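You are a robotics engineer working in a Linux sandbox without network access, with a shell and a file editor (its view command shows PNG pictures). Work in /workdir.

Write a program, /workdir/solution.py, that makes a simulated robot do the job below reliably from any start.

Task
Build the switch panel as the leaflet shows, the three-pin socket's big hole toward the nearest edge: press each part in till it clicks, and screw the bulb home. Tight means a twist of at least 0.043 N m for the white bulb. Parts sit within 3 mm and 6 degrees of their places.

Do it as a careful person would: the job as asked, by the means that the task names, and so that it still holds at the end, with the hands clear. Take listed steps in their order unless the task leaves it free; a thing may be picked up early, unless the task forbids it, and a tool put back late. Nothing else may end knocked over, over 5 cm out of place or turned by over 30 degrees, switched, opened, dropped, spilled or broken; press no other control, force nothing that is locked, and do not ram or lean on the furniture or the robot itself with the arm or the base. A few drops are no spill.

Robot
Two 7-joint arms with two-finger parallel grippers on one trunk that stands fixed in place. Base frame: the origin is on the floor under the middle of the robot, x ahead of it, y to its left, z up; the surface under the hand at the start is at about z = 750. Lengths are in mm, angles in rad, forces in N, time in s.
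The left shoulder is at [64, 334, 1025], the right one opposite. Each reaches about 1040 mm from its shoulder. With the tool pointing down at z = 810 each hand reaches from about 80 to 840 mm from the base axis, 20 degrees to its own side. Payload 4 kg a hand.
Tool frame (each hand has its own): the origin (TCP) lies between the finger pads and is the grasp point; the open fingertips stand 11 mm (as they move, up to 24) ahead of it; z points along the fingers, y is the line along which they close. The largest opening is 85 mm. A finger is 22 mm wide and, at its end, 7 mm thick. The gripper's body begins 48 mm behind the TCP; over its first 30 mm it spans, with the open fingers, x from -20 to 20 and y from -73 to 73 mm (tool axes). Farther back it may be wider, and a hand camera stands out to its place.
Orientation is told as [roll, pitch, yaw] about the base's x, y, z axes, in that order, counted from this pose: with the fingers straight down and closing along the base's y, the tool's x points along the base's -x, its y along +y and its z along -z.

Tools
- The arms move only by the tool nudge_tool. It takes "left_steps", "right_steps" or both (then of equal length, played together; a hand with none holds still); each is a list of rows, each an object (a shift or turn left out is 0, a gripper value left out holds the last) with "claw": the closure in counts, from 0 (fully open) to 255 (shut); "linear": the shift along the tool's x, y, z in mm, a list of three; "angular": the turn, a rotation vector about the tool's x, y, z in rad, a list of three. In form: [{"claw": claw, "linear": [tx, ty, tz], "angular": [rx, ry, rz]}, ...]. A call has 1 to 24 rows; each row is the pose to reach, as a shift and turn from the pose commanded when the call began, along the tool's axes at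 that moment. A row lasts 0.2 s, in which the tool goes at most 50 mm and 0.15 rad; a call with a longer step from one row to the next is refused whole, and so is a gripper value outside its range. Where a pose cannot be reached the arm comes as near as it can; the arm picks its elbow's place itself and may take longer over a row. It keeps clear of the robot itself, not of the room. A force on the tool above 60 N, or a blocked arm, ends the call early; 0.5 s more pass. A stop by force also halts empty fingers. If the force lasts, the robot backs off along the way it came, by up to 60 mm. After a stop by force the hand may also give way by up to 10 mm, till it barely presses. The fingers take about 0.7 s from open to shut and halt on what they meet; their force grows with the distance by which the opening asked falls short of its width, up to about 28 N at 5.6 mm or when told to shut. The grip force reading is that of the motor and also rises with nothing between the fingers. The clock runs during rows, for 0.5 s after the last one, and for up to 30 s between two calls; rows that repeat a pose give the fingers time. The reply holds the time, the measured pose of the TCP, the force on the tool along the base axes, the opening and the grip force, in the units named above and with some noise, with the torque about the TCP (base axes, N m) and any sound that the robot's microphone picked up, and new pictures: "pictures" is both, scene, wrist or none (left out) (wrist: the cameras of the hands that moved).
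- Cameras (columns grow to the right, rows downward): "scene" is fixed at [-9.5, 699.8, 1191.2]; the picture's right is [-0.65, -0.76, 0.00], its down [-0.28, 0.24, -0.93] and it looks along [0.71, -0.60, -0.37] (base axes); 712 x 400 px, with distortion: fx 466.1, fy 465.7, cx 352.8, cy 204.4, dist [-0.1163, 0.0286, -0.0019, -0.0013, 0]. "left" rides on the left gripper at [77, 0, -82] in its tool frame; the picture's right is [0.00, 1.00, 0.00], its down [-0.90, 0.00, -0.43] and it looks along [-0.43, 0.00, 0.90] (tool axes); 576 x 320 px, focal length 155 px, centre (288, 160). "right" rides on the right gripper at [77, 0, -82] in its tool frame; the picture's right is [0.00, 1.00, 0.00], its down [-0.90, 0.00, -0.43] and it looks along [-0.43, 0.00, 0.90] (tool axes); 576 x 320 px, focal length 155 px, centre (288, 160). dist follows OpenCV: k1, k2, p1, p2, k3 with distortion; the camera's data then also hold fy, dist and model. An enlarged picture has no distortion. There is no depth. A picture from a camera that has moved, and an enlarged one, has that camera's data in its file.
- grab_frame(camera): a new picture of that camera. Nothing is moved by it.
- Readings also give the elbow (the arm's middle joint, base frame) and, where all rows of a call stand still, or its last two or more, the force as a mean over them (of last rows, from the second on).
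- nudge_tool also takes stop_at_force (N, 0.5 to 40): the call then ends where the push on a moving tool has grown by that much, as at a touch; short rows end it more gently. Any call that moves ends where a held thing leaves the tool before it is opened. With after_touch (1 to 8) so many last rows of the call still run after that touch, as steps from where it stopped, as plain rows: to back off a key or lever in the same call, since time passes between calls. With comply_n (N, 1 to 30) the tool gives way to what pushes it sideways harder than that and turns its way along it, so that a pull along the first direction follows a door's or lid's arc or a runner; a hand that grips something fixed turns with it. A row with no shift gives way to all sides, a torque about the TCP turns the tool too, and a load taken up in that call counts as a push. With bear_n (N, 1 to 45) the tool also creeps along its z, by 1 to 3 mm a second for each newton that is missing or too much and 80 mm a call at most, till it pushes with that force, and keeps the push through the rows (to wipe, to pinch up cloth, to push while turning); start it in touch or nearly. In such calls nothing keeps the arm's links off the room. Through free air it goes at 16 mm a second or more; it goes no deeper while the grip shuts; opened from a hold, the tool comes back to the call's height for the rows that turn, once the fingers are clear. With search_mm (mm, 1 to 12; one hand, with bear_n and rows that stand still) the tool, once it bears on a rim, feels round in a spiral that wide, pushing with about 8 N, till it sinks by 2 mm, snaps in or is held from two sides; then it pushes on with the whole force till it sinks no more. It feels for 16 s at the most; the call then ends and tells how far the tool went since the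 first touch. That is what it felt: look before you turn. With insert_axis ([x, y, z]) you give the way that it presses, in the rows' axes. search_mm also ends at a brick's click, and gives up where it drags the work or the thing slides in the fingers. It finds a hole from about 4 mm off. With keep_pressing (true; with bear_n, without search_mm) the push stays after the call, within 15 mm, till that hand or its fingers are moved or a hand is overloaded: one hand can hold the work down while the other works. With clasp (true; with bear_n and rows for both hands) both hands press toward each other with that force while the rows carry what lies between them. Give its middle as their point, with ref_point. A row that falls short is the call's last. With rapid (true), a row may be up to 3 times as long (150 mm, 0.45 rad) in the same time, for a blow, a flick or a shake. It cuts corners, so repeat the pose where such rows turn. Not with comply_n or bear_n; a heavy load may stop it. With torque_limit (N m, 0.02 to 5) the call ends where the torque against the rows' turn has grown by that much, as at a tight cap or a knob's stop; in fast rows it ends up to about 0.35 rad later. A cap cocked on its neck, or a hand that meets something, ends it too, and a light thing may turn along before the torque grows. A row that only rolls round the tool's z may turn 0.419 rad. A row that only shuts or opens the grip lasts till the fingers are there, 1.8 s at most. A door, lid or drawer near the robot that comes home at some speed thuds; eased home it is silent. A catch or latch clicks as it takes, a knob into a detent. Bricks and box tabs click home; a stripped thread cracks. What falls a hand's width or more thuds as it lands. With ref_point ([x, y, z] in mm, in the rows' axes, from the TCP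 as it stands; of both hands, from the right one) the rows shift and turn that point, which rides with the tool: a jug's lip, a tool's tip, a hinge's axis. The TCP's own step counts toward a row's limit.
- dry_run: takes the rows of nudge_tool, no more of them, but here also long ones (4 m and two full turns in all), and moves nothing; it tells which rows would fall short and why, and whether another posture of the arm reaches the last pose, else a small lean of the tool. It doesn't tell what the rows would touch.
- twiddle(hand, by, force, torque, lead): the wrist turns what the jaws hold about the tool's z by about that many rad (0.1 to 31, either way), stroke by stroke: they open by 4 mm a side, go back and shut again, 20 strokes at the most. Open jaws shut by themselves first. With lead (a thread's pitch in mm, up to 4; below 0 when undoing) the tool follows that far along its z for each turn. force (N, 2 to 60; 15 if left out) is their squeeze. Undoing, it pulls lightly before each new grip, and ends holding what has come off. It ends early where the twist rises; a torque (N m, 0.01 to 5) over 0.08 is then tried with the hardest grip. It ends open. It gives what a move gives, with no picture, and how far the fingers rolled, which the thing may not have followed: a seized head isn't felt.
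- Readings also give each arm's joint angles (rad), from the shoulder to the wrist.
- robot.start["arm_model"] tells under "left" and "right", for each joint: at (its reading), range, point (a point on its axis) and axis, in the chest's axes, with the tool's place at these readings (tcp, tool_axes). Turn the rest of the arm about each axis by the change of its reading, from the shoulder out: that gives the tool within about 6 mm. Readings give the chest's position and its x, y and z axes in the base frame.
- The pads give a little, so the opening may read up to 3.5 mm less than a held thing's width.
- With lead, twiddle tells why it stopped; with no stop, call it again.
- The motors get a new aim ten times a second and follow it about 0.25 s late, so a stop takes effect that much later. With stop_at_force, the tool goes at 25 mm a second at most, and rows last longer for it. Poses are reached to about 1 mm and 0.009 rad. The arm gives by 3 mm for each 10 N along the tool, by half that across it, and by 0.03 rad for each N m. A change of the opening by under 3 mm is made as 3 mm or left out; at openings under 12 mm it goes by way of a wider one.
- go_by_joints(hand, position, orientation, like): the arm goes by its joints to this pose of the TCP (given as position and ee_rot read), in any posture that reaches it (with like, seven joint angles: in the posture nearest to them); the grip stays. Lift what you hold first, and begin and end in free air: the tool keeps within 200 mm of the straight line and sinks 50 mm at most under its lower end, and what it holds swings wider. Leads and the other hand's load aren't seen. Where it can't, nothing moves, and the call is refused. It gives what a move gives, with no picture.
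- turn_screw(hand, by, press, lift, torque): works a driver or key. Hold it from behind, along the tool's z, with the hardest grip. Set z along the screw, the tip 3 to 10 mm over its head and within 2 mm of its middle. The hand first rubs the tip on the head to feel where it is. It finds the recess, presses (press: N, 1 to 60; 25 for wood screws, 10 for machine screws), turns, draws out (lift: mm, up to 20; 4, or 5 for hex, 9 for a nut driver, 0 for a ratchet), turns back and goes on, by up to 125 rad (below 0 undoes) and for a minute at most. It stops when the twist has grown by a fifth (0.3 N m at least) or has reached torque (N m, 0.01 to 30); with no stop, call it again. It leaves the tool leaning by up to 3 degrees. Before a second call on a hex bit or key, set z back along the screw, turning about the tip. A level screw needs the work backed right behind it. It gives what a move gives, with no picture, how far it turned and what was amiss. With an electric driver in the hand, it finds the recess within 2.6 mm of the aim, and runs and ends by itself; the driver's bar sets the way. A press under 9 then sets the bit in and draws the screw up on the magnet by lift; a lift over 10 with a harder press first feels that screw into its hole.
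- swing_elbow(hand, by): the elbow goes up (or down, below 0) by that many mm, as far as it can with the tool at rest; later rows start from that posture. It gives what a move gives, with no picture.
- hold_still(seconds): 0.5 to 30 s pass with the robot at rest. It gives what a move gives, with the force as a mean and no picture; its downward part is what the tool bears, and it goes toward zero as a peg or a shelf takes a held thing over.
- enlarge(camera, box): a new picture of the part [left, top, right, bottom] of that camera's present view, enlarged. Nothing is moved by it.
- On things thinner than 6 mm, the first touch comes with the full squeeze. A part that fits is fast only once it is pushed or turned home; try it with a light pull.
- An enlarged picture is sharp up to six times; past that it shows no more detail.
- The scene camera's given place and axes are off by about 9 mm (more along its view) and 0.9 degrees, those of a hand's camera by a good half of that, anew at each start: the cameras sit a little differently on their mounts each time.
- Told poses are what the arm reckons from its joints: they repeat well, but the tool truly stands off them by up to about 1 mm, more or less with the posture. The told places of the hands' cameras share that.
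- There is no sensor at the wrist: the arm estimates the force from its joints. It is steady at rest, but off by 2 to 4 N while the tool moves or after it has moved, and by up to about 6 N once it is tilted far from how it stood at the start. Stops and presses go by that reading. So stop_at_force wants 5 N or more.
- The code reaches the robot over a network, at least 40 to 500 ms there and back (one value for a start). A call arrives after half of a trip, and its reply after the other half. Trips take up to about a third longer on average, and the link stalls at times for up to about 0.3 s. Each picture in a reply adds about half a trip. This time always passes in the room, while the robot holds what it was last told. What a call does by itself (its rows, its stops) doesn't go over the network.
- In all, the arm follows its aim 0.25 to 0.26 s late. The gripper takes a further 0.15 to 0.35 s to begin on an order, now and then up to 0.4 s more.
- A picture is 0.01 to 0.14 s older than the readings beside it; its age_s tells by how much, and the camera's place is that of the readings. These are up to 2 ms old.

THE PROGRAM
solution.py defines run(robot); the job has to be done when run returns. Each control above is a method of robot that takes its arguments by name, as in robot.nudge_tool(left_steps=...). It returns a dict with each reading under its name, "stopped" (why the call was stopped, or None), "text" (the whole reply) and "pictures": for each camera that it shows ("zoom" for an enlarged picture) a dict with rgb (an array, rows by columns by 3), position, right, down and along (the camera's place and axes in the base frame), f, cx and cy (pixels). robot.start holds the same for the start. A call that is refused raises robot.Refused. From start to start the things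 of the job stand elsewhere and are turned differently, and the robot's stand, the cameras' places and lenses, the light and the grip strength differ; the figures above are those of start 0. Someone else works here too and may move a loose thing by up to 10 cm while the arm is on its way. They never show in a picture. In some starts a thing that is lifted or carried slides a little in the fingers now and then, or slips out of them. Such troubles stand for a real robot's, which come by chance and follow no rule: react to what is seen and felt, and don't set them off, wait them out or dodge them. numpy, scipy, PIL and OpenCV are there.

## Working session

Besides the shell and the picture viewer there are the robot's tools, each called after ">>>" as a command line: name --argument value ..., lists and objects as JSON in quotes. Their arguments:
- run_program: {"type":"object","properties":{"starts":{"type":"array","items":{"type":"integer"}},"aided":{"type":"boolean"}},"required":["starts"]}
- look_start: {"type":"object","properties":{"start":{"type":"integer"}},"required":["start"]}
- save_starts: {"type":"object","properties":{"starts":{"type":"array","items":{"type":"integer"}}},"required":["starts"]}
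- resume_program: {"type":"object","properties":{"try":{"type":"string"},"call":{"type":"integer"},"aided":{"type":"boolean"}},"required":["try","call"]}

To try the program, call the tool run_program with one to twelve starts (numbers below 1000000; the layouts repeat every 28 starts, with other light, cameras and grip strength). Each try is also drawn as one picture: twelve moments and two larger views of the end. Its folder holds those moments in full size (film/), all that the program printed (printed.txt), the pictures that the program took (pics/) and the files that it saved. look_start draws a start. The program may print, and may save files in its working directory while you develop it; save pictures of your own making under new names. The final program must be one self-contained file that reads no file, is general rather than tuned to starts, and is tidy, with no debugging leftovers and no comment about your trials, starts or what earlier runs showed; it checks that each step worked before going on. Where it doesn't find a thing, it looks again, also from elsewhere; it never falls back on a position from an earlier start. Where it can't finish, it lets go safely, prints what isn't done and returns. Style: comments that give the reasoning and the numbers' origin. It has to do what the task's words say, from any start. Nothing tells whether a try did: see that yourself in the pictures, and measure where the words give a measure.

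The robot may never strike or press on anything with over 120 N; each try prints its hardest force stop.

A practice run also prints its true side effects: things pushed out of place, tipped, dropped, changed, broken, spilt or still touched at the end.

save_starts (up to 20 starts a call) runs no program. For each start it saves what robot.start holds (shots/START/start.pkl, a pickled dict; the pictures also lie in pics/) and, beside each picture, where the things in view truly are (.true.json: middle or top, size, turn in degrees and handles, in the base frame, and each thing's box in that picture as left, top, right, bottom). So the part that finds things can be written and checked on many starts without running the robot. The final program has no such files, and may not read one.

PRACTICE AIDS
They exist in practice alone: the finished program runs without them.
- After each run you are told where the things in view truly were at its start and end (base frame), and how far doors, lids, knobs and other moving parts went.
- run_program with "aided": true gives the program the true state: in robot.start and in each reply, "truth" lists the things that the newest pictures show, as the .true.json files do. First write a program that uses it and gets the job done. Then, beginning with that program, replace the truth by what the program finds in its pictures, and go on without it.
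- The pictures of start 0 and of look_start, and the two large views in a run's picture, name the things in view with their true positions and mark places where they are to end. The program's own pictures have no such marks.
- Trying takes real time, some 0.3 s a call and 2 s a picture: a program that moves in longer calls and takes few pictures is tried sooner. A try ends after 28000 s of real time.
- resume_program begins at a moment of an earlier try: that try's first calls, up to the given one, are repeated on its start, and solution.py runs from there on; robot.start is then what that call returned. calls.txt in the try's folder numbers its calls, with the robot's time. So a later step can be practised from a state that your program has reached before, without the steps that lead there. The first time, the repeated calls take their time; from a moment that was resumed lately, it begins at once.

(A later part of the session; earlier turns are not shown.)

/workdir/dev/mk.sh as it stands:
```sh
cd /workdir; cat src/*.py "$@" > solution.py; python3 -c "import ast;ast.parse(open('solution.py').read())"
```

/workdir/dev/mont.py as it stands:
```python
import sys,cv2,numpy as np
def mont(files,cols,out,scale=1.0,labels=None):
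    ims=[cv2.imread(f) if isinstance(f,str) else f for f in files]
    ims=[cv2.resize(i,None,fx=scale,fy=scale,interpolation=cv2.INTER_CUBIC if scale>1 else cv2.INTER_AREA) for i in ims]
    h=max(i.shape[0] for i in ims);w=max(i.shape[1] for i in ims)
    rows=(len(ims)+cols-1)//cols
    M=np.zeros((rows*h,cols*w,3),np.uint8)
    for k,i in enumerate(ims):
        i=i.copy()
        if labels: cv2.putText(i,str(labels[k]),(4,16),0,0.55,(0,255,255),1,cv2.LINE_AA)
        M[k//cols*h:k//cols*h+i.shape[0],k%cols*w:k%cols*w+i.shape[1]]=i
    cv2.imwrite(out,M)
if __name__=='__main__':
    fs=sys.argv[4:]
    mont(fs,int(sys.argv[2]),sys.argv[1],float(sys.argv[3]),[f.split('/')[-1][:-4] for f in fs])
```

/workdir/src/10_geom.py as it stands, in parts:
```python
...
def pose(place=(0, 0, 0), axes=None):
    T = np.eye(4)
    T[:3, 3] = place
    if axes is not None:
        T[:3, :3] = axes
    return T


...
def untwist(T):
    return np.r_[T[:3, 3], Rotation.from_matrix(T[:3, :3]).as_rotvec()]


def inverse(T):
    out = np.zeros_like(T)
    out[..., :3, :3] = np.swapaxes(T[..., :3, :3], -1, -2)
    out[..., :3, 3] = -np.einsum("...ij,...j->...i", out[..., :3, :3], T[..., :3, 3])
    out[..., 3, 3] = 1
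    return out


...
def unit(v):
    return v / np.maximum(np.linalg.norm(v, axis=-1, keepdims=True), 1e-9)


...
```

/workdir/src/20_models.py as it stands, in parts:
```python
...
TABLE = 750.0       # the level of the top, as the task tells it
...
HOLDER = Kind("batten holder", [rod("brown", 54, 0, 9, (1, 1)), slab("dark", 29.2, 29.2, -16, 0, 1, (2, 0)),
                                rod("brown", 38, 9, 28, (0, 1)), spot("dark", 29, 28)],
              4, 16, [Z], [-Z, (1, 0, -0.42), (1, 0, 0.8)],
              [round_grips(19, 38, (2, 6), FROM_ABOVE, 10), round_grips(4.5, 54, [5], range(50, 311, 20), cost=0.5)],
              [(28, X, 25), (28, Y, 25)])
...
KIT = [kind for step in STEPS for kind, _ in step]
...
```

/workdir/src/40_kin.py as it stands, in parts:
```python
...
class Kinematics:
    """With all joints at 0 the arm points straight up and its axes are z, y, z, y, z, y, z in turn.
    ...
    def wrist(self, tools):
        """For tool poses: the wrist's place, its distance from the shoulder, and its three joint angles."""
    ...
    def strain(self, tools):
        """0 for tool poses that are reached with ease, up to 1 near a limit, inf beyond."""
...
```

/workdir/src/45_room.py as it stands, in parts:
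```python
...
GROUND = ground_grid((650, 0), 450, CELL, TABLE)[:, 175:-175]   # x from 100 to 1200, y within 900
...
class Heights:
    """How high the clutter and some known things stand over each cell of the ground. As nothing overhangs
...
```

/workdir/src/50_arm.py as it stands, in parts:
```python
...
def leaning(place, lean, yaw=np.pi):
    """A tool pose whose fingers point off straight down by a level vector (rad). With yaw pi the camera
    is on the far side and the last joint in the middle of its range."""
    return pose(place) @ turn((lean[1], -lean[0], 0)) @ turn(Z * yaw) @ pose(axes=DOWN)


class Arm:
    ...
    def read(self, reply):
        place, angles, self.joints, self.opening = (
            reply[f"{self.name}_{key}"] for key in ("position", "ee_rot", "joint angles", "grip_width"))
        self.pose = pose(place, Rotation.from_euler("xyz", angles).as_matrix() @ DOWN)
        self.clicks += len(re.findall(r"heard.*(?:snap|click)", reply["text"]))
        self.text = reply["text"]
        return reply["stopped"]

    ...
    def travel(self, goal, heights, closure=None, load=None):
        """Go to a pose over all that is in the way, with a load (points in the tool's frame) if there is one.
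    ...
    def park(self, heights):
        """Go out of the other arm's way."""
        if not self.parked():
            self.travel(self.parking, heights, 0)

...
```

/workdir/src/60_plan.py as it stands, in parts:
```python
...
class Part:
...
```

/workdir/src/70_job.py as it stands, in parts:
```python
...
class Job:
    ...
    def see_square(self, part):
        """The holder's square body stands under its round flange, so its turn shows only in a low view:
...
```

View /workdir/view/m.png

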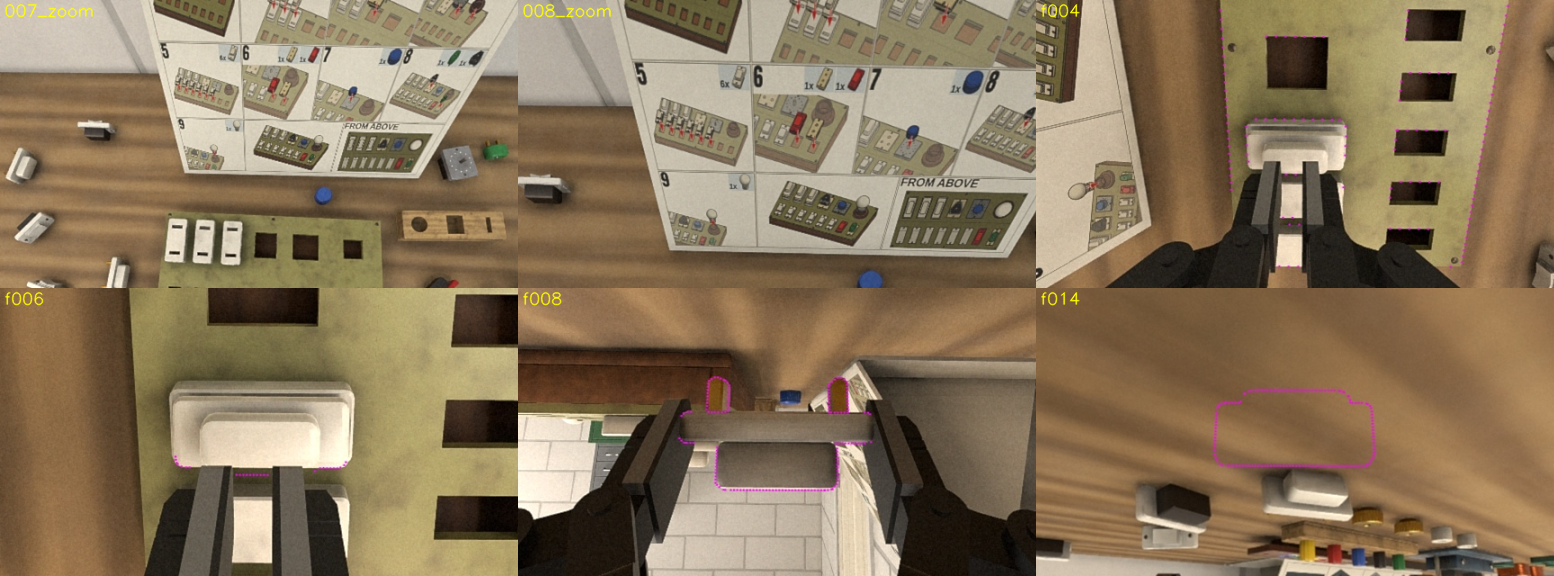

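```bash
cd /workdir; cat src/35_find.py; cat src/25_colours.py | cut -c1-160 | head -12; python3 - <<'E'
import pickle,zlib,numpy as np
st=pickle.loads(zlib.decompress(open('runs/014_start13/state127.pkl','rb').read()))
for h in('left','right'):
    m=st['model'][h]; print(h,np.round(m['range'],2).tolist()); print(np.round(m['at'],2)); print(np.round(m['axis'],2).tolist())
print([(k,np.round(T[:3,3])) for k,T,*_ in st['loose']])
E
sed -n 127,131p runs/014_start13/calls.txt | cut -c1-300
```

```text
# ----------------------------------------------------------------------------------------------
# Finding the panel and the parts
# ----------------------------------------------------------------------------------------------

def ground_grid(middle, half, cell, z):
    """Points (rows along y, columns along x) of a level square."""
    steps = np.arange(-half, half + 1) * cell
    x, y = np.meshgrid(middle[0] + steps, middle[1] + steps)
    return np.stack([x, y, np.full_like(x, z)], -1)


def paint(canvas, solids, T, eye, to_pixels, value):
    """Draw a thing's solids, which are stacked along its z, from far to near."""
    height = apply(inverse(T), eye)[2]
    for solid in sorted(solids, key=lambda s: -abs(s.centre[2] - height)):
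        corners = np.clip(to_pixels(apply(T, solid.points)) * 8, -80000, 80000).astype(np.int32)
        cv2.fillConvexPoly(canvas, cv2.convexHull(corners), value(solid), shift=3)


def find_panel(views, seated=()):
    """The panel is the largest olive patch that the pictures agree on at the level of its top."""
    level = TABLE + PANEL_HEIGHT
    grid = ground_grid((600, 0), 150, 4.0, level)
    odds, seen = zip(*(view.odds_at(grid) for view in views))
    olive = sum(o[..., COLOURS.index("olive")] * s for o, s in zip(odds, seen)) / np.maximum(sum(seen), 1)
    patches, count = ndimage.label(ndimage.binary_opening(olive > 0.5))
    for number in 1 + np.argsort(-np.bincount(patches.ravel())[1:])[:3]:
        middle, size, angle = cv2.minAreaRect(grid[patches == number][:, :2].astype(np.float32))
        if abs(max(size) - 340) > 50 or abs(min(size) - 180) > 50:
            continue
        angle = np.radians(angle + 90 * (size[1] > size[0]))
        marks = np.array([(middle[0] + x, middle[1] + y, level) for x, y in product((-100, 0, 100), repeat=2)])
        best = sorted(views, key=lambda view: view.pixel(marks[4]) - 0.5 * view.shows(marks).sum())[:4]
        fits = [fit([view], PANEL, T, [(kind.solids, T @ seat) for kind, seat in seated], (20, 20, 8, .02, .02, .1), reach=16)
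                for view in best for T in (pose(marks[4]) @ turn(Z * a) for a in (angle, angle + np.pi))]
        T, quality = max(fits, key=lambda f: f[1])
        if quality > 0.4:
            return pose((*T[:2, 3], level)) @ turn(Z * np.arctan2(T[1, 0], T[0, 0]))
    return None


def calibrate(views, T, others=()):
    """The hand cameras sit some 5 mm and 0.5 degrees off their told poses. From each camera's views of the
    panel, which lies flat on the table, find these errors (the mounts) together with the panel's pose."""
    start, mounts = T, [np.eye(4) for _ in views]
    stiffness = 10 * np.diag(np.array([50, 50, 0.01, 1e-4, 1e-4, 1] + ([4] * 3 + [0.01] * 3) * len(views)) ** -2.0)
    for reach in (18, 10, 5, 3, 3):
        equations = []
        for hand, view in ((hand, view) for hand, own in enumerate(views) for view in own):
            pixels = max(3.0, reach / view.pixel(T[:3, 3]))
            rows, offset, sure = edge_equations(view, PANEL, T, others, pixels, 400)
            moment = rows[:, 3:] + np.cross(T[:3, 3] - view.eye, rows[:, :3])
            full = np.c_[rows, np.zeros((len(rows), 6 * len(views)))]
            full[:, 6 * hand + 6:6 * hand + 12] = -np.c_[rows[:, :3] @ view.camera[:3, :3], moment @ view.camera[:3, :3]]
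            equations.append((full, offset, sure))
        pull = np.concatenate([start[:3, 3] - T[:3, 3], np.zeros(3), *(-untwist(mount) for mount in mounts)])
        step = robust_solve(*(np.concatenate(a) for a in zip(*equations)), stiffness, pull, max(0.8, reach / 5))
        T = pose(T[:3, 3] + step[:3], turn(step[3:6])[:3, :3] @ T[:3, :3])
        for hand, own in enumerate(views):
            mounts[hand] = mounts[hand] @ twist(step[6 * hand + 6:6 * hand + 12])
            for view in own:
                view.remount(mounts[hand])
    return T, mounts


def blobs(view, colour, expected, on_table):
    """The places of part-sized patches of about this colour that the known things don't account for."""
    alike = ALIKE[COLOURS.index(colour)] > 0.5
    explained = cv2.dilate(np.append(alike, False)[expected].astype(np.uint8), np.ones((9, 9)))
    mask = (view.odds()[..., alike].sum(-1) > 0.5) & (explained == 0) & ~view.hidden() & on_table
    mask = cv2.morphologyEx(mask.astype(np.uint8), cv2.MORPH_OPEN, np.ones((3, 3)))
    _, patches, stats, middles = cv2.connectedComponentsWithStats(mask)
    for number in range(1, len(stats)):
        place = view.on_level(middles[number] + 0.5, TABLE + 14)
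        area = stats[number, cv2.CC_STAT_AREA] * view.pixel(place) ** 2
        if 130 < area < 7000:
            yield place
        if 2200 < area < 7000:   # it may be two parts in touch
            uv = np.argwhere(patches == number)[:, ::-1] + 0.5
            along = (uv - uv.mean(0)) @ np.linalg.svd(uv - uv.mean(0), full_matrices=False)[2][0]
            yield from (view.on_level(uv[side * along > 0].mean(0), TABLE + 14) for side in (1, -1))


def match(view, kind, poses, slack, cell):
    """Slide a part from each pose along the table, by up to slack mm, to where its colours are like the
    picture's. The score is the share of it that is alike, less what spills over its outline."""
    half, free, rim = int(46 / cell), int(slack / cell), 2 * round(4.5 / cell) + 1
    size = 2 * half + 1
    middle = apply(poses[0], kind.middle)
    odds, seen = view.odds_at(ground_grid(middle, half + free, cell, middle[2]))
    colours = list(dict.fromkeys(COLOURS.index(solid.colour) for solid in kind.solids))
    alike = np.where(seen[..., None], odds @ ALIKE[colours].T, np.float32(0.3))
    windows = np.lib.stride_tricks.sliding_window_view(alike, (size, size), (0, 1)).reshape((2 * free + 1) ** 2, -1)

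    def to_pixels(points):
        flat = view.eye + (points - view.eye) * ((middle[2] - view.eye[2]) / (points[:, 2:] - view.eye[2]))
        return (flat - middle)[:, :2] / cell + half

    canvas = np.zeros((len(poses), size, size), np.uint8)
    for sheet, T in zip(canvas, poses):
        paint(sheet, kind.solids, T, view.eye, to_pixels, lambda s: 1 + colours.index(COLOURS.index(s.colour)))
    templates = (canvas[:, None] == 1 + np.arange(len(colours))[:, None, None]).astype(np.float32)
    templates[:, 0] -= (np.array([cv2.dilate(sheet, np.ones((rim, rim))) for sheet in canvas]) > 0) & (canvas == 0)
    scores = templates.reshape(len(poses), -1) @ windows.T / np.count_nonzero(canvas, axis=(1, 2))[:, None]
    down, across = np.divmod(scores.argmax(1), 2 * free + 1)
    return [(score, shifted(T, ((x - free) * cell, (y - free) * cell, 0)))
            for score, T, x, y in zip(scores.max(1), poses, across, down)]


def best_views(views, place):
    """The sharpest and steepest views of a place, each from another standpoint: three if they are good."""
    around = place + 32 * np.array([X, -X, Y, -Y, 0 * X])
    costs = [view.pixel(place) / max(unit(view.eye - place)[2], 0.1) ** 2 + 0.6 * np.sum(~view.shows(around)) for view in views]
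    chosen = []
    for cost, view in sorted(zip(costs, views), key=lambda pair: pair[0]):
        good = cost < min(costs) * (4 if len(chosen) < 2 else 2)
        if good and view.shows(around).sum() > 3 and all(np.linalg.norm(view.eye - other.eye) > 60 for other in chosen):
            chosen.append(view)
    return chosen[:3]


def explain(views, kinds, place, known):
    """The ways in which one of some kinds of part may lie at a place: (score, kind, pose) triples."""
    views = best_views(views, place)
    if not views:
        return []
    guesses = []
    for kind in kinds:
        for rest in kind.rests:
            turns = 24 // kind.turns if abs(rest[2, 2]) > 0.999 else 24
            poses = [pose((*place[:2], TABLE)) @ turn(Z * k * np.pi / 12) @ rest for k in range(turns)]
            found = sorted(match(views[0], kind, poses, 18, 2.2), key=lambda f: -f[0])
            # The runner-up is worth a fit only if it is turned quite another way.
            others = [f for f in found if gap(f[1], found[0][1])[1] > 0.6]
            guesses += [(score, kind, T) for score, T in found[:1] + others[:1]]

    def likeness(kind, T):
        return np.mean([match(view, kind, [T], 2, 1.4)[0][0] for view in views])

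    guesses.sort(key=lambda g: -g[0])
    guesses = [(score, kind, T) for score, kind, T in guesses[:14] if score > max(0.3, 0.7 * guesses[0][0])]
    guesses = sorted(((score + match(views[-1], kind, [T], 6, 2.2)[0][0], score, kind, T) for score, kind, T in guesses),
                     key=lambda g: -g[0])
    out = []
    for _, score, kind, T in guesses[:6]:
        # It may lie on something. Then it is nearer along the first view's ray, as the other views tell.
        rise = 0
        if len(views) > 1 and likeness(kind, T) < 0.8 * score:
            ray = views[0].eye - apply(T, kind.middle)
            rise = max(range(0, 70, 7), key=lambda h: likeness(kind, shifted(T, ray * h / ray[2])) + 0.06 * (h == 0))
            T = shifted(T, ray * rise / ray[2])
        sigma = (6, 6, 6, .15, .15, .3) if rise else (6, 6, 1, .02, .02, .3)
        T, quality = fit(views, kind.solids, T, known, sigma, reach=5, count=120)
        usual = any(angle_between(T[2, :3], rest[2, :3]) < 0.4 for rest in kind.steady)
        out.append((quality * max(likeness(kind, T), 0) * (1 if usual else 0.85), kind, T))
    return out


def find_parts(views, wanted, known, allowed):
    """The best (kind, pose, score) triples, at most one for each entry of wanted, among the things that
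    are not known and lie on allowed cells of the ground."""
    families = {}
    for kind in dict.fromkeys(wanted):
        families.setdefault(tuple(ALIKE[COLOURS.index(kind.colour)] > 0.5), []).append(kind)
    guesses = []
    masks = [(view.expected(known), at_pixels(allowed, cells(view.on_level(np.indices(view.size).T + 0.5, TABLE))))
             for view in views]
    for kinds in families.values():
        places = [(view.pixel(place) / unit(view.eye - place)[2] ** 2, place) for view, mask in zip(views, masks)
                  for place in blobs(view, kinds[0].colour, *mask)]
        tried = [(apply(T, kind.middle), 30) for score, kind, T in guesses if score > 0.55]
        for _, place in sorted(places, key=lambda pair: pair[0]):
            if all(np.linalg.norm(place - other) > radius for other, radius in tried):
                found = explain(views, kinds, place, known)
                tried += [(place, 20)] + [(apply(T, kind.middle), 30) for score, kind, T in found if score > 0.5]
                guesses += found
    found, wanted = [], list(wanted)
    for score, kind, T in sorted(guesses, key=lambda g: -g[0]):
        middle = apply(T, kind.middle)
        if score > 0.25 and kind in wanted and all(np.linalg.norm(middle - apply(U, k.middle)) > 26 for k, U, _ in found):
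            wanted.remove(kind)
            found.append((kind, T, score))
    return found

# ----------------------------------------------------------------------------------------------
# Colours
# ----------------------------------------------------------------------------------------------

COLOURS = ["wood", "olive", "white", "beige", "grey", "steel", "dark", "brown", "red", "green", "blue", "brass"]
WOOD, OLIVE = (136, 106, 72), (148, 135, 81)
# The mean and the spread of each colour's tones, lit and in shade, measured in pictures that were
# balanced to give the table the colour WOOD. The spreads are widened for other cameras and light.
PALETTE = [("wood", (0.245, -0.345, 4.68), (0.025, 0.04, 0.2)), ("wood", (0.23, -0.31, 4.25), (0.03, 0.05, 0.3)),
           ("olive", (0.09, -0.46, 4.9), (0.025, 0.055, 0.2)),
           ("white", (0.07, -0.115, 5.32), (0.025, 0.035, 0.16)), ("white", (0.105, -0.155, 4.9), (0.03, 0.045, 0.22)),
left [[-3.05, 3.05], [-2.2, 2.2], [-3.05, 3.05], [0.03, 2.53], [-3.05, 3.05], [-2.04, 2.04], [-3.05, 3.05]]
[-0.01  0.33 -0.68  1.34  0.2   1.54  2.49]
[[0.0, 0.0, -1.0], [-0.01, 1.0, 0.0], [0.32, 0.0, 0.95], [0.59, 0.78, -0.2], [0.79, -0.61, -0.03], [0.61, 0.79, 0.0], [0.0, -0.0, -1.0]]
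right [[-3.05, 3.05], [-2.2, 2.2], [-3.05, 3.05], [0.03, 2.53], [-3.05, 3.05], [-2.04, 2.04], [-3.05, 3.05]]
[-0.49  0.58 -1.15  1.52  0.53  1.39  2.44]
[[0.0, 0.0, 1.0], [0.47, 0.88, 0.0], [-0.48, 0.26, -0.84], [-0.48, 0.72, 0.5], [-0.75, -0.63, 0.18], [-0.64, 0.76, -0.0], [-0.0, 0.0, 1.0]]
[('fan regulator', array([ 799., -355.,  766.])), ('green plug', array([ 838., -433.,  759.])), ('fuse', array([439., 327., 761.])), ('white switch', array([683., 378., 762.])), ('blue knob', array([ 742., -118.,  750.])), ('red indicator', array([ 577., -301.,  762.])), ('white switch', array([378., 111., 762.])), ('white switch', array([428.,  -3., 762.])), ('bulb', array([ 396., -265.,  762.])), ('white switch', array([416., 192., 761.])), ('batten holder', array([ 391., -379.,  766.])), ('white switch', array([865., 290., 762.])), ('white switch', array([577., 337., 762.])), ('two-pin socket', array([ 434., -305.,  766.])), ('black plug', array([ 575., -451.,  763.]))]
127 228.8 s enlarge
128 233.5 s nudge_tool
129 234.4 s nudge_tool
130 235.3 s nudge_tool
131 236.2 s nudge_tool
```

```bash
cd /workdir; cat dev/lib.py | head -60; cat dev/p1.py; grep -rn "dry_run" dev/*.py | head -5; grep -rh "dry\|would" runs/00*/printed.txt | head -8 | cut -c1-400
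```

```text
import sys,pickle,time,glob,json
sys.path.insert(0,'/workdir/dev')
for f in sorted(glob.glob('/workdir/src/*.py')): exec(compile(open(f).read(),f,'exec'))
from mont import mont
np.set_printoptions(precision=2,suppress=True,linewidth=170)
NAMES={'white switch':SWITCH,'porcelain fuse':FUSE,'red indicator':LAMP,'two-pin socket':TWO_PIN,'three-pin socket':THREE_PIN,'fan regulator':REGULATOR,'batten holder':HOLDER,'blue knob':KNOB}
def rpy2T(p,r): return pose(p,Rotation.from_euler('xyz',r).as_matrix()@DOWN)
def truth_of(n):
    out={}
    for c in('left','right','scene'):
        for t in json.load(open(f'/workdir/shots/{n%28}/pics/000_{c}.true.json'))['things']: out[tuple(t['centre'])]=t
    return list(out.values())
def overlay(view,items,scale=1):
    im=cv2.resize(np.clip(view.rgb,0,255).astype('u1')[...,::-1],None,fx=scale,fy=scale,interpolation=cv2.INTER_CUBIC)
    for i,(solids,T) in enumerate(items):
        s=outline_samples(view,solids,T,items[:i]+items[i+1:],300)
        if s is None: continue
        for u in view.project(s[0])*scale: cv2.circle(im,(int(u[0]*16-8),int(u[1]*16-8)),8,(255,0,255),-1,cv2.LINE_AA,4)
    return im
def load(path):
    L,st=pickle.load(open(path,'rb'));V={'left':[],'right':[]}
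    for l in L:
        if l[0]=='grip': continue
        h=l[1];lens=inverse(rpy2T(st[h+'_position'],st[h+'_ee_rot']))@camera_pose(st['pictures'][h])
        v=View(l[3],V[h][-1].gains if V[h] else None,lens,np.eye(4),l[2][1]);v.name=l[0];V[h].append(v)
    return V,st
exec(open('/workdir/dev/lib.py').read())
K={k.name:k for k in KIT}
class A:
    def __init__(s,m,n): s.kinematics=Kinematics(m[n],np.array([0,0,1024.8]));s.name=n
    def parked(s): return last is not s
for n in [int(a) for a in sys.argv[1:] if a[0]!='-']:
    P,M,F=pickle.load(open(f'dev/found{n}.pkl','rb'));clutter,top,allowed,model=pickle.load(open(f'dev/room{n}.pkl','rb'))
    arms=[A(model,'left'),A(model,'right')];last=None;loose=[Part(K[a],T) for a,T,s in F];seated=[];out=[];t=time.time()
    def hw(p): return Heights([(PANEL,P)]+seated+[(q.kind.solids,q.pose) for q in loose if q is not p],clutter)
    def ln(T): return '%d%s'%(np.degrees(angle_between(T[:3,2],-Z)),'v' if T[2,0]<-.05 else '')
    for step in STEPS:
        todo=list(step);hops=0
        while todo:
            kind=todo[0][0];parts=[p for p in loose if p.kind is kind]
            if not parts: out.append('NONE '+kind.name);todo.pop(0);continue
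            for slack in(16,8):
                m=plan(arms,parts,[p for p in todo if p[0] is kind],P,hw,top,slack)
                if np.isfinite(m.cost): break
            if not np.isfinite(m.cost):
                try: m=plan_rough(arms,parts[0],hw(parts[0]),top);out.append('*rough %s %.1f'%(kind.name,m.cost))
                except Trouble: pass
            if not np.isfinite(m.cost) and '-v' in sys.argv:
                c,r=holding(arms,kind.grips,[parts[0].pose],hw(parts[0]),8);r=np.where(np.isfinite(c).any(0),r,-99)[0];g=r.argmax();T=parts[0].pose@kind.grips[g].pose
                c2,sh=at_seat(arms,kind,np.array([U for _,at in todo if _ is kind for U in seats(kind,P@pose(at))]),hw(None))
                print('   ',n,kind.name,'src reach',np.isfinite(c).sum(),'ok',(r>0).sum(),'best room',r.max(),ln(T),'seat ok',np.isfinite(c2).sum(),sh.min())
                H=hw(parts[0]);im=np.clip((H.top-TABLE)*3,0,255).astype('u1');im=cv2.cvtColor(cv2.resize(im,None,fx=4,fy=4,interpolation=0),8)
                for pts,hh in zip(gripper_points(round(kind.grips[g].width+8)),(H.near,H.wide+5)):
                    q=apply(T,pts)
                    for u,z in zip(cells(q),q[:,2]-at_pixels(hh,cells(q)+.5)):
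                        if z<25: cv2.circle(im,tuple((u*4+2).astype(int).tolist()),2,(0,0,255) if z<0 else (0,200,0),-1)
                for u in cells(apply(parts[0].pose,kind.points)): cv2.circle(im,tuple((u*4+2).astype(int).tolist()),1,(255,100,0),-1)
                u=(cells(T[:3,3])*4).astype(int);cv2.imwrite('view/f_%d_%s.png'%(n,kind.name[:3]),im[u[1]-200:u[1]+200,u[0]-200:u[0]+200].transpose(1,0,2)[::-1,::-1])
            if not np.isfinite(m.cost) or hops>4: out.append('**FAIL '+kind.name+str(parts[0].pose[:2,3].round()));todo.pop(0);loose.remove(parts[0]);hops=0;continue
            last=m.arm;s=kind.name.split()[-1 if kind in(SWITCH,KNOB) else 0][:3]+m.arm.name[0].upper()+('!' if slack==8 else '')+ln(m.part.pose@m.grip.pose)+'>'+ln(m.goal@m.grip.pose)
            if m.place:
                todo.remove(m.place);loose.remove(m.part);hops=0;s+='-%.0f'%m.short if m.short else ''
                if kind.presses:
                    try: a,T,g=best_hold(arms,kind.presses,seats(kind,m.goal),hw(None),0);s+='p'+ln(T)
                    except Trouble: s+='**NOPRESS'
                seated.append((kind.solids,m.goal))
            else: m.part.pose=m.goal;s+='@';hops+=1
            out.append(s+('(%.1f)'%m.cost if m.cost>3 else ''))
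    print(n,'%.0fs'%(time.time()-t),' '.join(o for o in out if '-a' in sys.argv or '*' in o or 'NONE' in o),len(out),flush=True)
```

```bash
cd /workdir; cat > dev/st.py <<'E'
exec(open('/workdir/dev/lib.py').read())
import zlib
KINDS={k.name:k for k in KIT}
class FA(Arm):
    def __init__(s,m,n,v):
        s.kinematics=Kinematics(m[n],np.array([0,0,1024.8]));s.name=n;s.side=np.sign(s.kinematics.shoulder[1]);s.lens,s.f,s.size,s.mount,s.gains=v;s.p=False;s.missed=[]
    def parked(s): return s.p
def job(path):
    st=pickle.loads(zlib.decompress(open(path,'rb').read()));j=Job.__new__(Job)
    j.arms=[FA(st['model'],n,v) for n,v in zip(('left','right'),st['arms'])]
    j.panel=st['panel'];j.top=np.unpackbits(st['top'])[:GROUND[...,0].size].reshape(GROUND.shape[:2])>0;j.clutter=(st['clutter']+TABLE).astype('f4')
    j.todo=[(KINDS[k],a) for k,a in st['todo']];j.seated=[(KINDS[k],T) for k,T in st['seated']];j.loose=[]
    for k,T,l,q in st['loose']: p=Part(KINDS[k],T);p.loose=l;p.squared=q;j.loose.append(p)
    return j
E
cat > /tmp/a.py <<'E'
exec(open('/workdir/dev/st.py').read())
j=job('runs/014_start13/state127.pkl');j.arms[0].p=True
def go(arm,T,*a,**k):
    print(arm.name,T,arm.kinematics.wrist(T[None]),arm.kinematics.strain(T[None]),arm.kinematics.shoulder,arm.kinematics.upper,arm.kinematics.fore,arm.kinematics.hand);raise SystemExit
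j.go=go
j.see_square([p for p in j.loose if p.kind is HOLDER][0])
E
python3 /tmp/a.py; cat runs/014_start13/pics/127_zoom.json | head -c 600
```

```text
right [[  -0.21   -0.97    0.15  371.48]
 [  -0.8     0.26    0.55 -453.44]
 [  -0.56    0.     -0.83  840.  ]
 [   0.      0.      0.      1.  ]] (array([[ 326.25, -622.24, 1095.44]]), array([401.6]), array([[-0.62,  0.96, -0.53]])) [0.] [  60.  -330.  1024.8] 420.73984638156116 314.4210150987592 309.5004184357242cat: runs/014_start13/pics/127_zoom.json: No such file or directory
```

```bash
cd /workdir; cat dev/e5.py; for n in 1 2 3 4; do head -c 1500 runs/012_start$n/printed.txt | cut -c1-170; echo; done | head -50
```

```text
import pickle,time
LOG=[]
_enl=None
def swivel(arm,reply):
    k=arm.kinematics;w=arm.pose[:3,3]-k.hand*arm.pose[:3,2];out=unit(w-k.shoulder);side=unit(np.cross(Z,out));e=np.array(reply[arm.name+'_elbow'])-k.shoulder
    return np.arctan2(e@side,e@np.cross(out,side))
_read=Arm.read
def read(s,r):
    s.reply=r;return _read(s,r)
Arm.read=read
_V=View.__init__
def vinit(s,picture,gains,lens,mount,opening):
    s.picture=picture;_V(s,picture,gains,lens,mount,opening)
View.__init__=vinit
def run(robot):
    np.set_printoptions(precision=2,suppress=True,linewidth=170)
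    arms=[Arm(robot,'left'),Arm(robot,'right')]
    H=Heights([],TABLE+60)
    def look(arm,p,span,name):
        v=arm.look(np.array(p,float),span);LOG.append((name,arm.name,(arm.pose,arm.opening),v.picture));return v
    views=[];sw=[]
    arms[1].park(H)
    for arm in arms:
        for x,y,lean,aims in((360,480,.17,(370,560)),(685,400,.42,(720,880)),(685,60,.42,(720,880)),(370,60,.17,(370,560))):
            arm.travel(leaning((x,y*arm.side,1070),(lean,0)),H);sw.append(swivel(arm,arm.reply))
            views.append(look(arm,(x,y*arm.side,TABLE),1000,'wide'))
            views+=[look(arm,(a,min(y,370)*arm.side,TABLE),330,'tile') for a in aims]
        arm.park(H)
    P=find_panel(views)
    if P is None: print('NO PANEL')
    else:
      for arm in arms:
        for yaw in(np.pi-1.2,np.pi+1.2):
            T=leaning((0,0,0),0.3*unit((P[:3,3]-arm.kinematics.shoulder)[:2]),yaw);C=T@arm.lens
            T=shifted(T,P[:3,3]-C[:3,2]*230-C[:3,3])
            arm.travel(T,H);look(arm,P[:3,3],320,'calib');sw.append(swivel(arm,arm.reply))
        arm.park(H)
    pickle.dump((LOG,dict(robot.start)),open('log.pkl','wb'))
    print(np.array(sw),arms[1].reply['time'])
[ 0.01  0.19  0.18  0.09  0.01 -0.4  -0.38 -0.18  0.09 -0.3  -0.01 -0.39] 69.1

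[ 0.02  0.1   0.09  0.06  0.01 -0.44 -0.4  -0.19 -0.01 -0.38 -0.01 -0.4 ] 71.3

[ 0.03  0.03 -0.01  0.03 -0.08  0.28  0.41  0.12 -0.08 -0.47 -0.35 -0.91] 71.6

[ 0.03 -0.02 -0.07  0.01 -0.09  0.36  0.5   0.16 -0.17 -0.58 -0.39 -0.91] 85.0
```

```bash
cd /workdir; cat > dev/e6.py <<'E'
def swivel(arm,reply):
    k=arm.kinematics;w=arm.pose[:3,3]-k.hand*arm.pose[:3,2];out=unit(w-k.shoulder);side=unit(np.cross(Z,out));e=np.array(reply[arm.name+'_elbow'])-k.shoulder
    return np.arctan2(e@side,e@np.cross(out,side))
_read=Arm.read
def read(s,r):
    s.reply=r;return _read(s,r)
Arm.read=read
def run(robot):
    np.set_printoptions(precision=2,suppress=True,linewidth=170)
    arms=[Arm(robot,'left'),Arm(robot,'right')];H=Heights([],TABLE+100)
    seed=int(abs(arms[0].pose[0,3]*10));rng=np.random.default_rng(seed);new=seed%2
    print('new',new)
    for a in arms:
        if new: a.parking=leaning((430,560*a.side,1040),(0.0,0))
        a.park(H)
    n=0;bad=0;first=True
    for rnd in range(24):
        arm=arms[rnd%2]
        for k in range(5):
            while True:
                l=rng.uniform(0,.9);d=rng.uniform(0,6.3)
                T=leaning((rng.uniform(370,870),rng.uniform(-300,480)*arm.side,900),l*np.array([np.cos(d),np.sin(d)]),rng.uniform(0,6.3))
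                if arm.kinematics.strain(T[None])[0]<0.8: break
            if k==4: T=arm.parking
            path=arm.kinematics.path(arm.pose,T,arm.joints[6])[[24,49,74,99,124,149,174,199]]
            r=robot.dry_run(**{arm.name+'_steps':[dict(linear=s[:3].tolist(),angular=s[3:].tolist()) for s in(untwist(inverse(arm.pose)@P) for P in path)]})
            if first: print({k:v for k,v in r.items()});first=False
            j0=np.array(arm.joints);msg=''
            try: arm.travel(T,H)
            except Trouble as e: msg='FAIL '+str(e);bad+=1
            n+=1
            print(arm.name[0],k,np.array(arm.joints),'sw %.2f'%swivel(arm,arm.reply),arm.kinematics.wrist(T[None])[2][0],T[:3,3].round(),msg,'|',r['text'][:260].replace('\n',' / '))
    print('SUM',new,n,bad)
E
sh dev/mk.sh dev/e6.py
```

```text
(no output)
```

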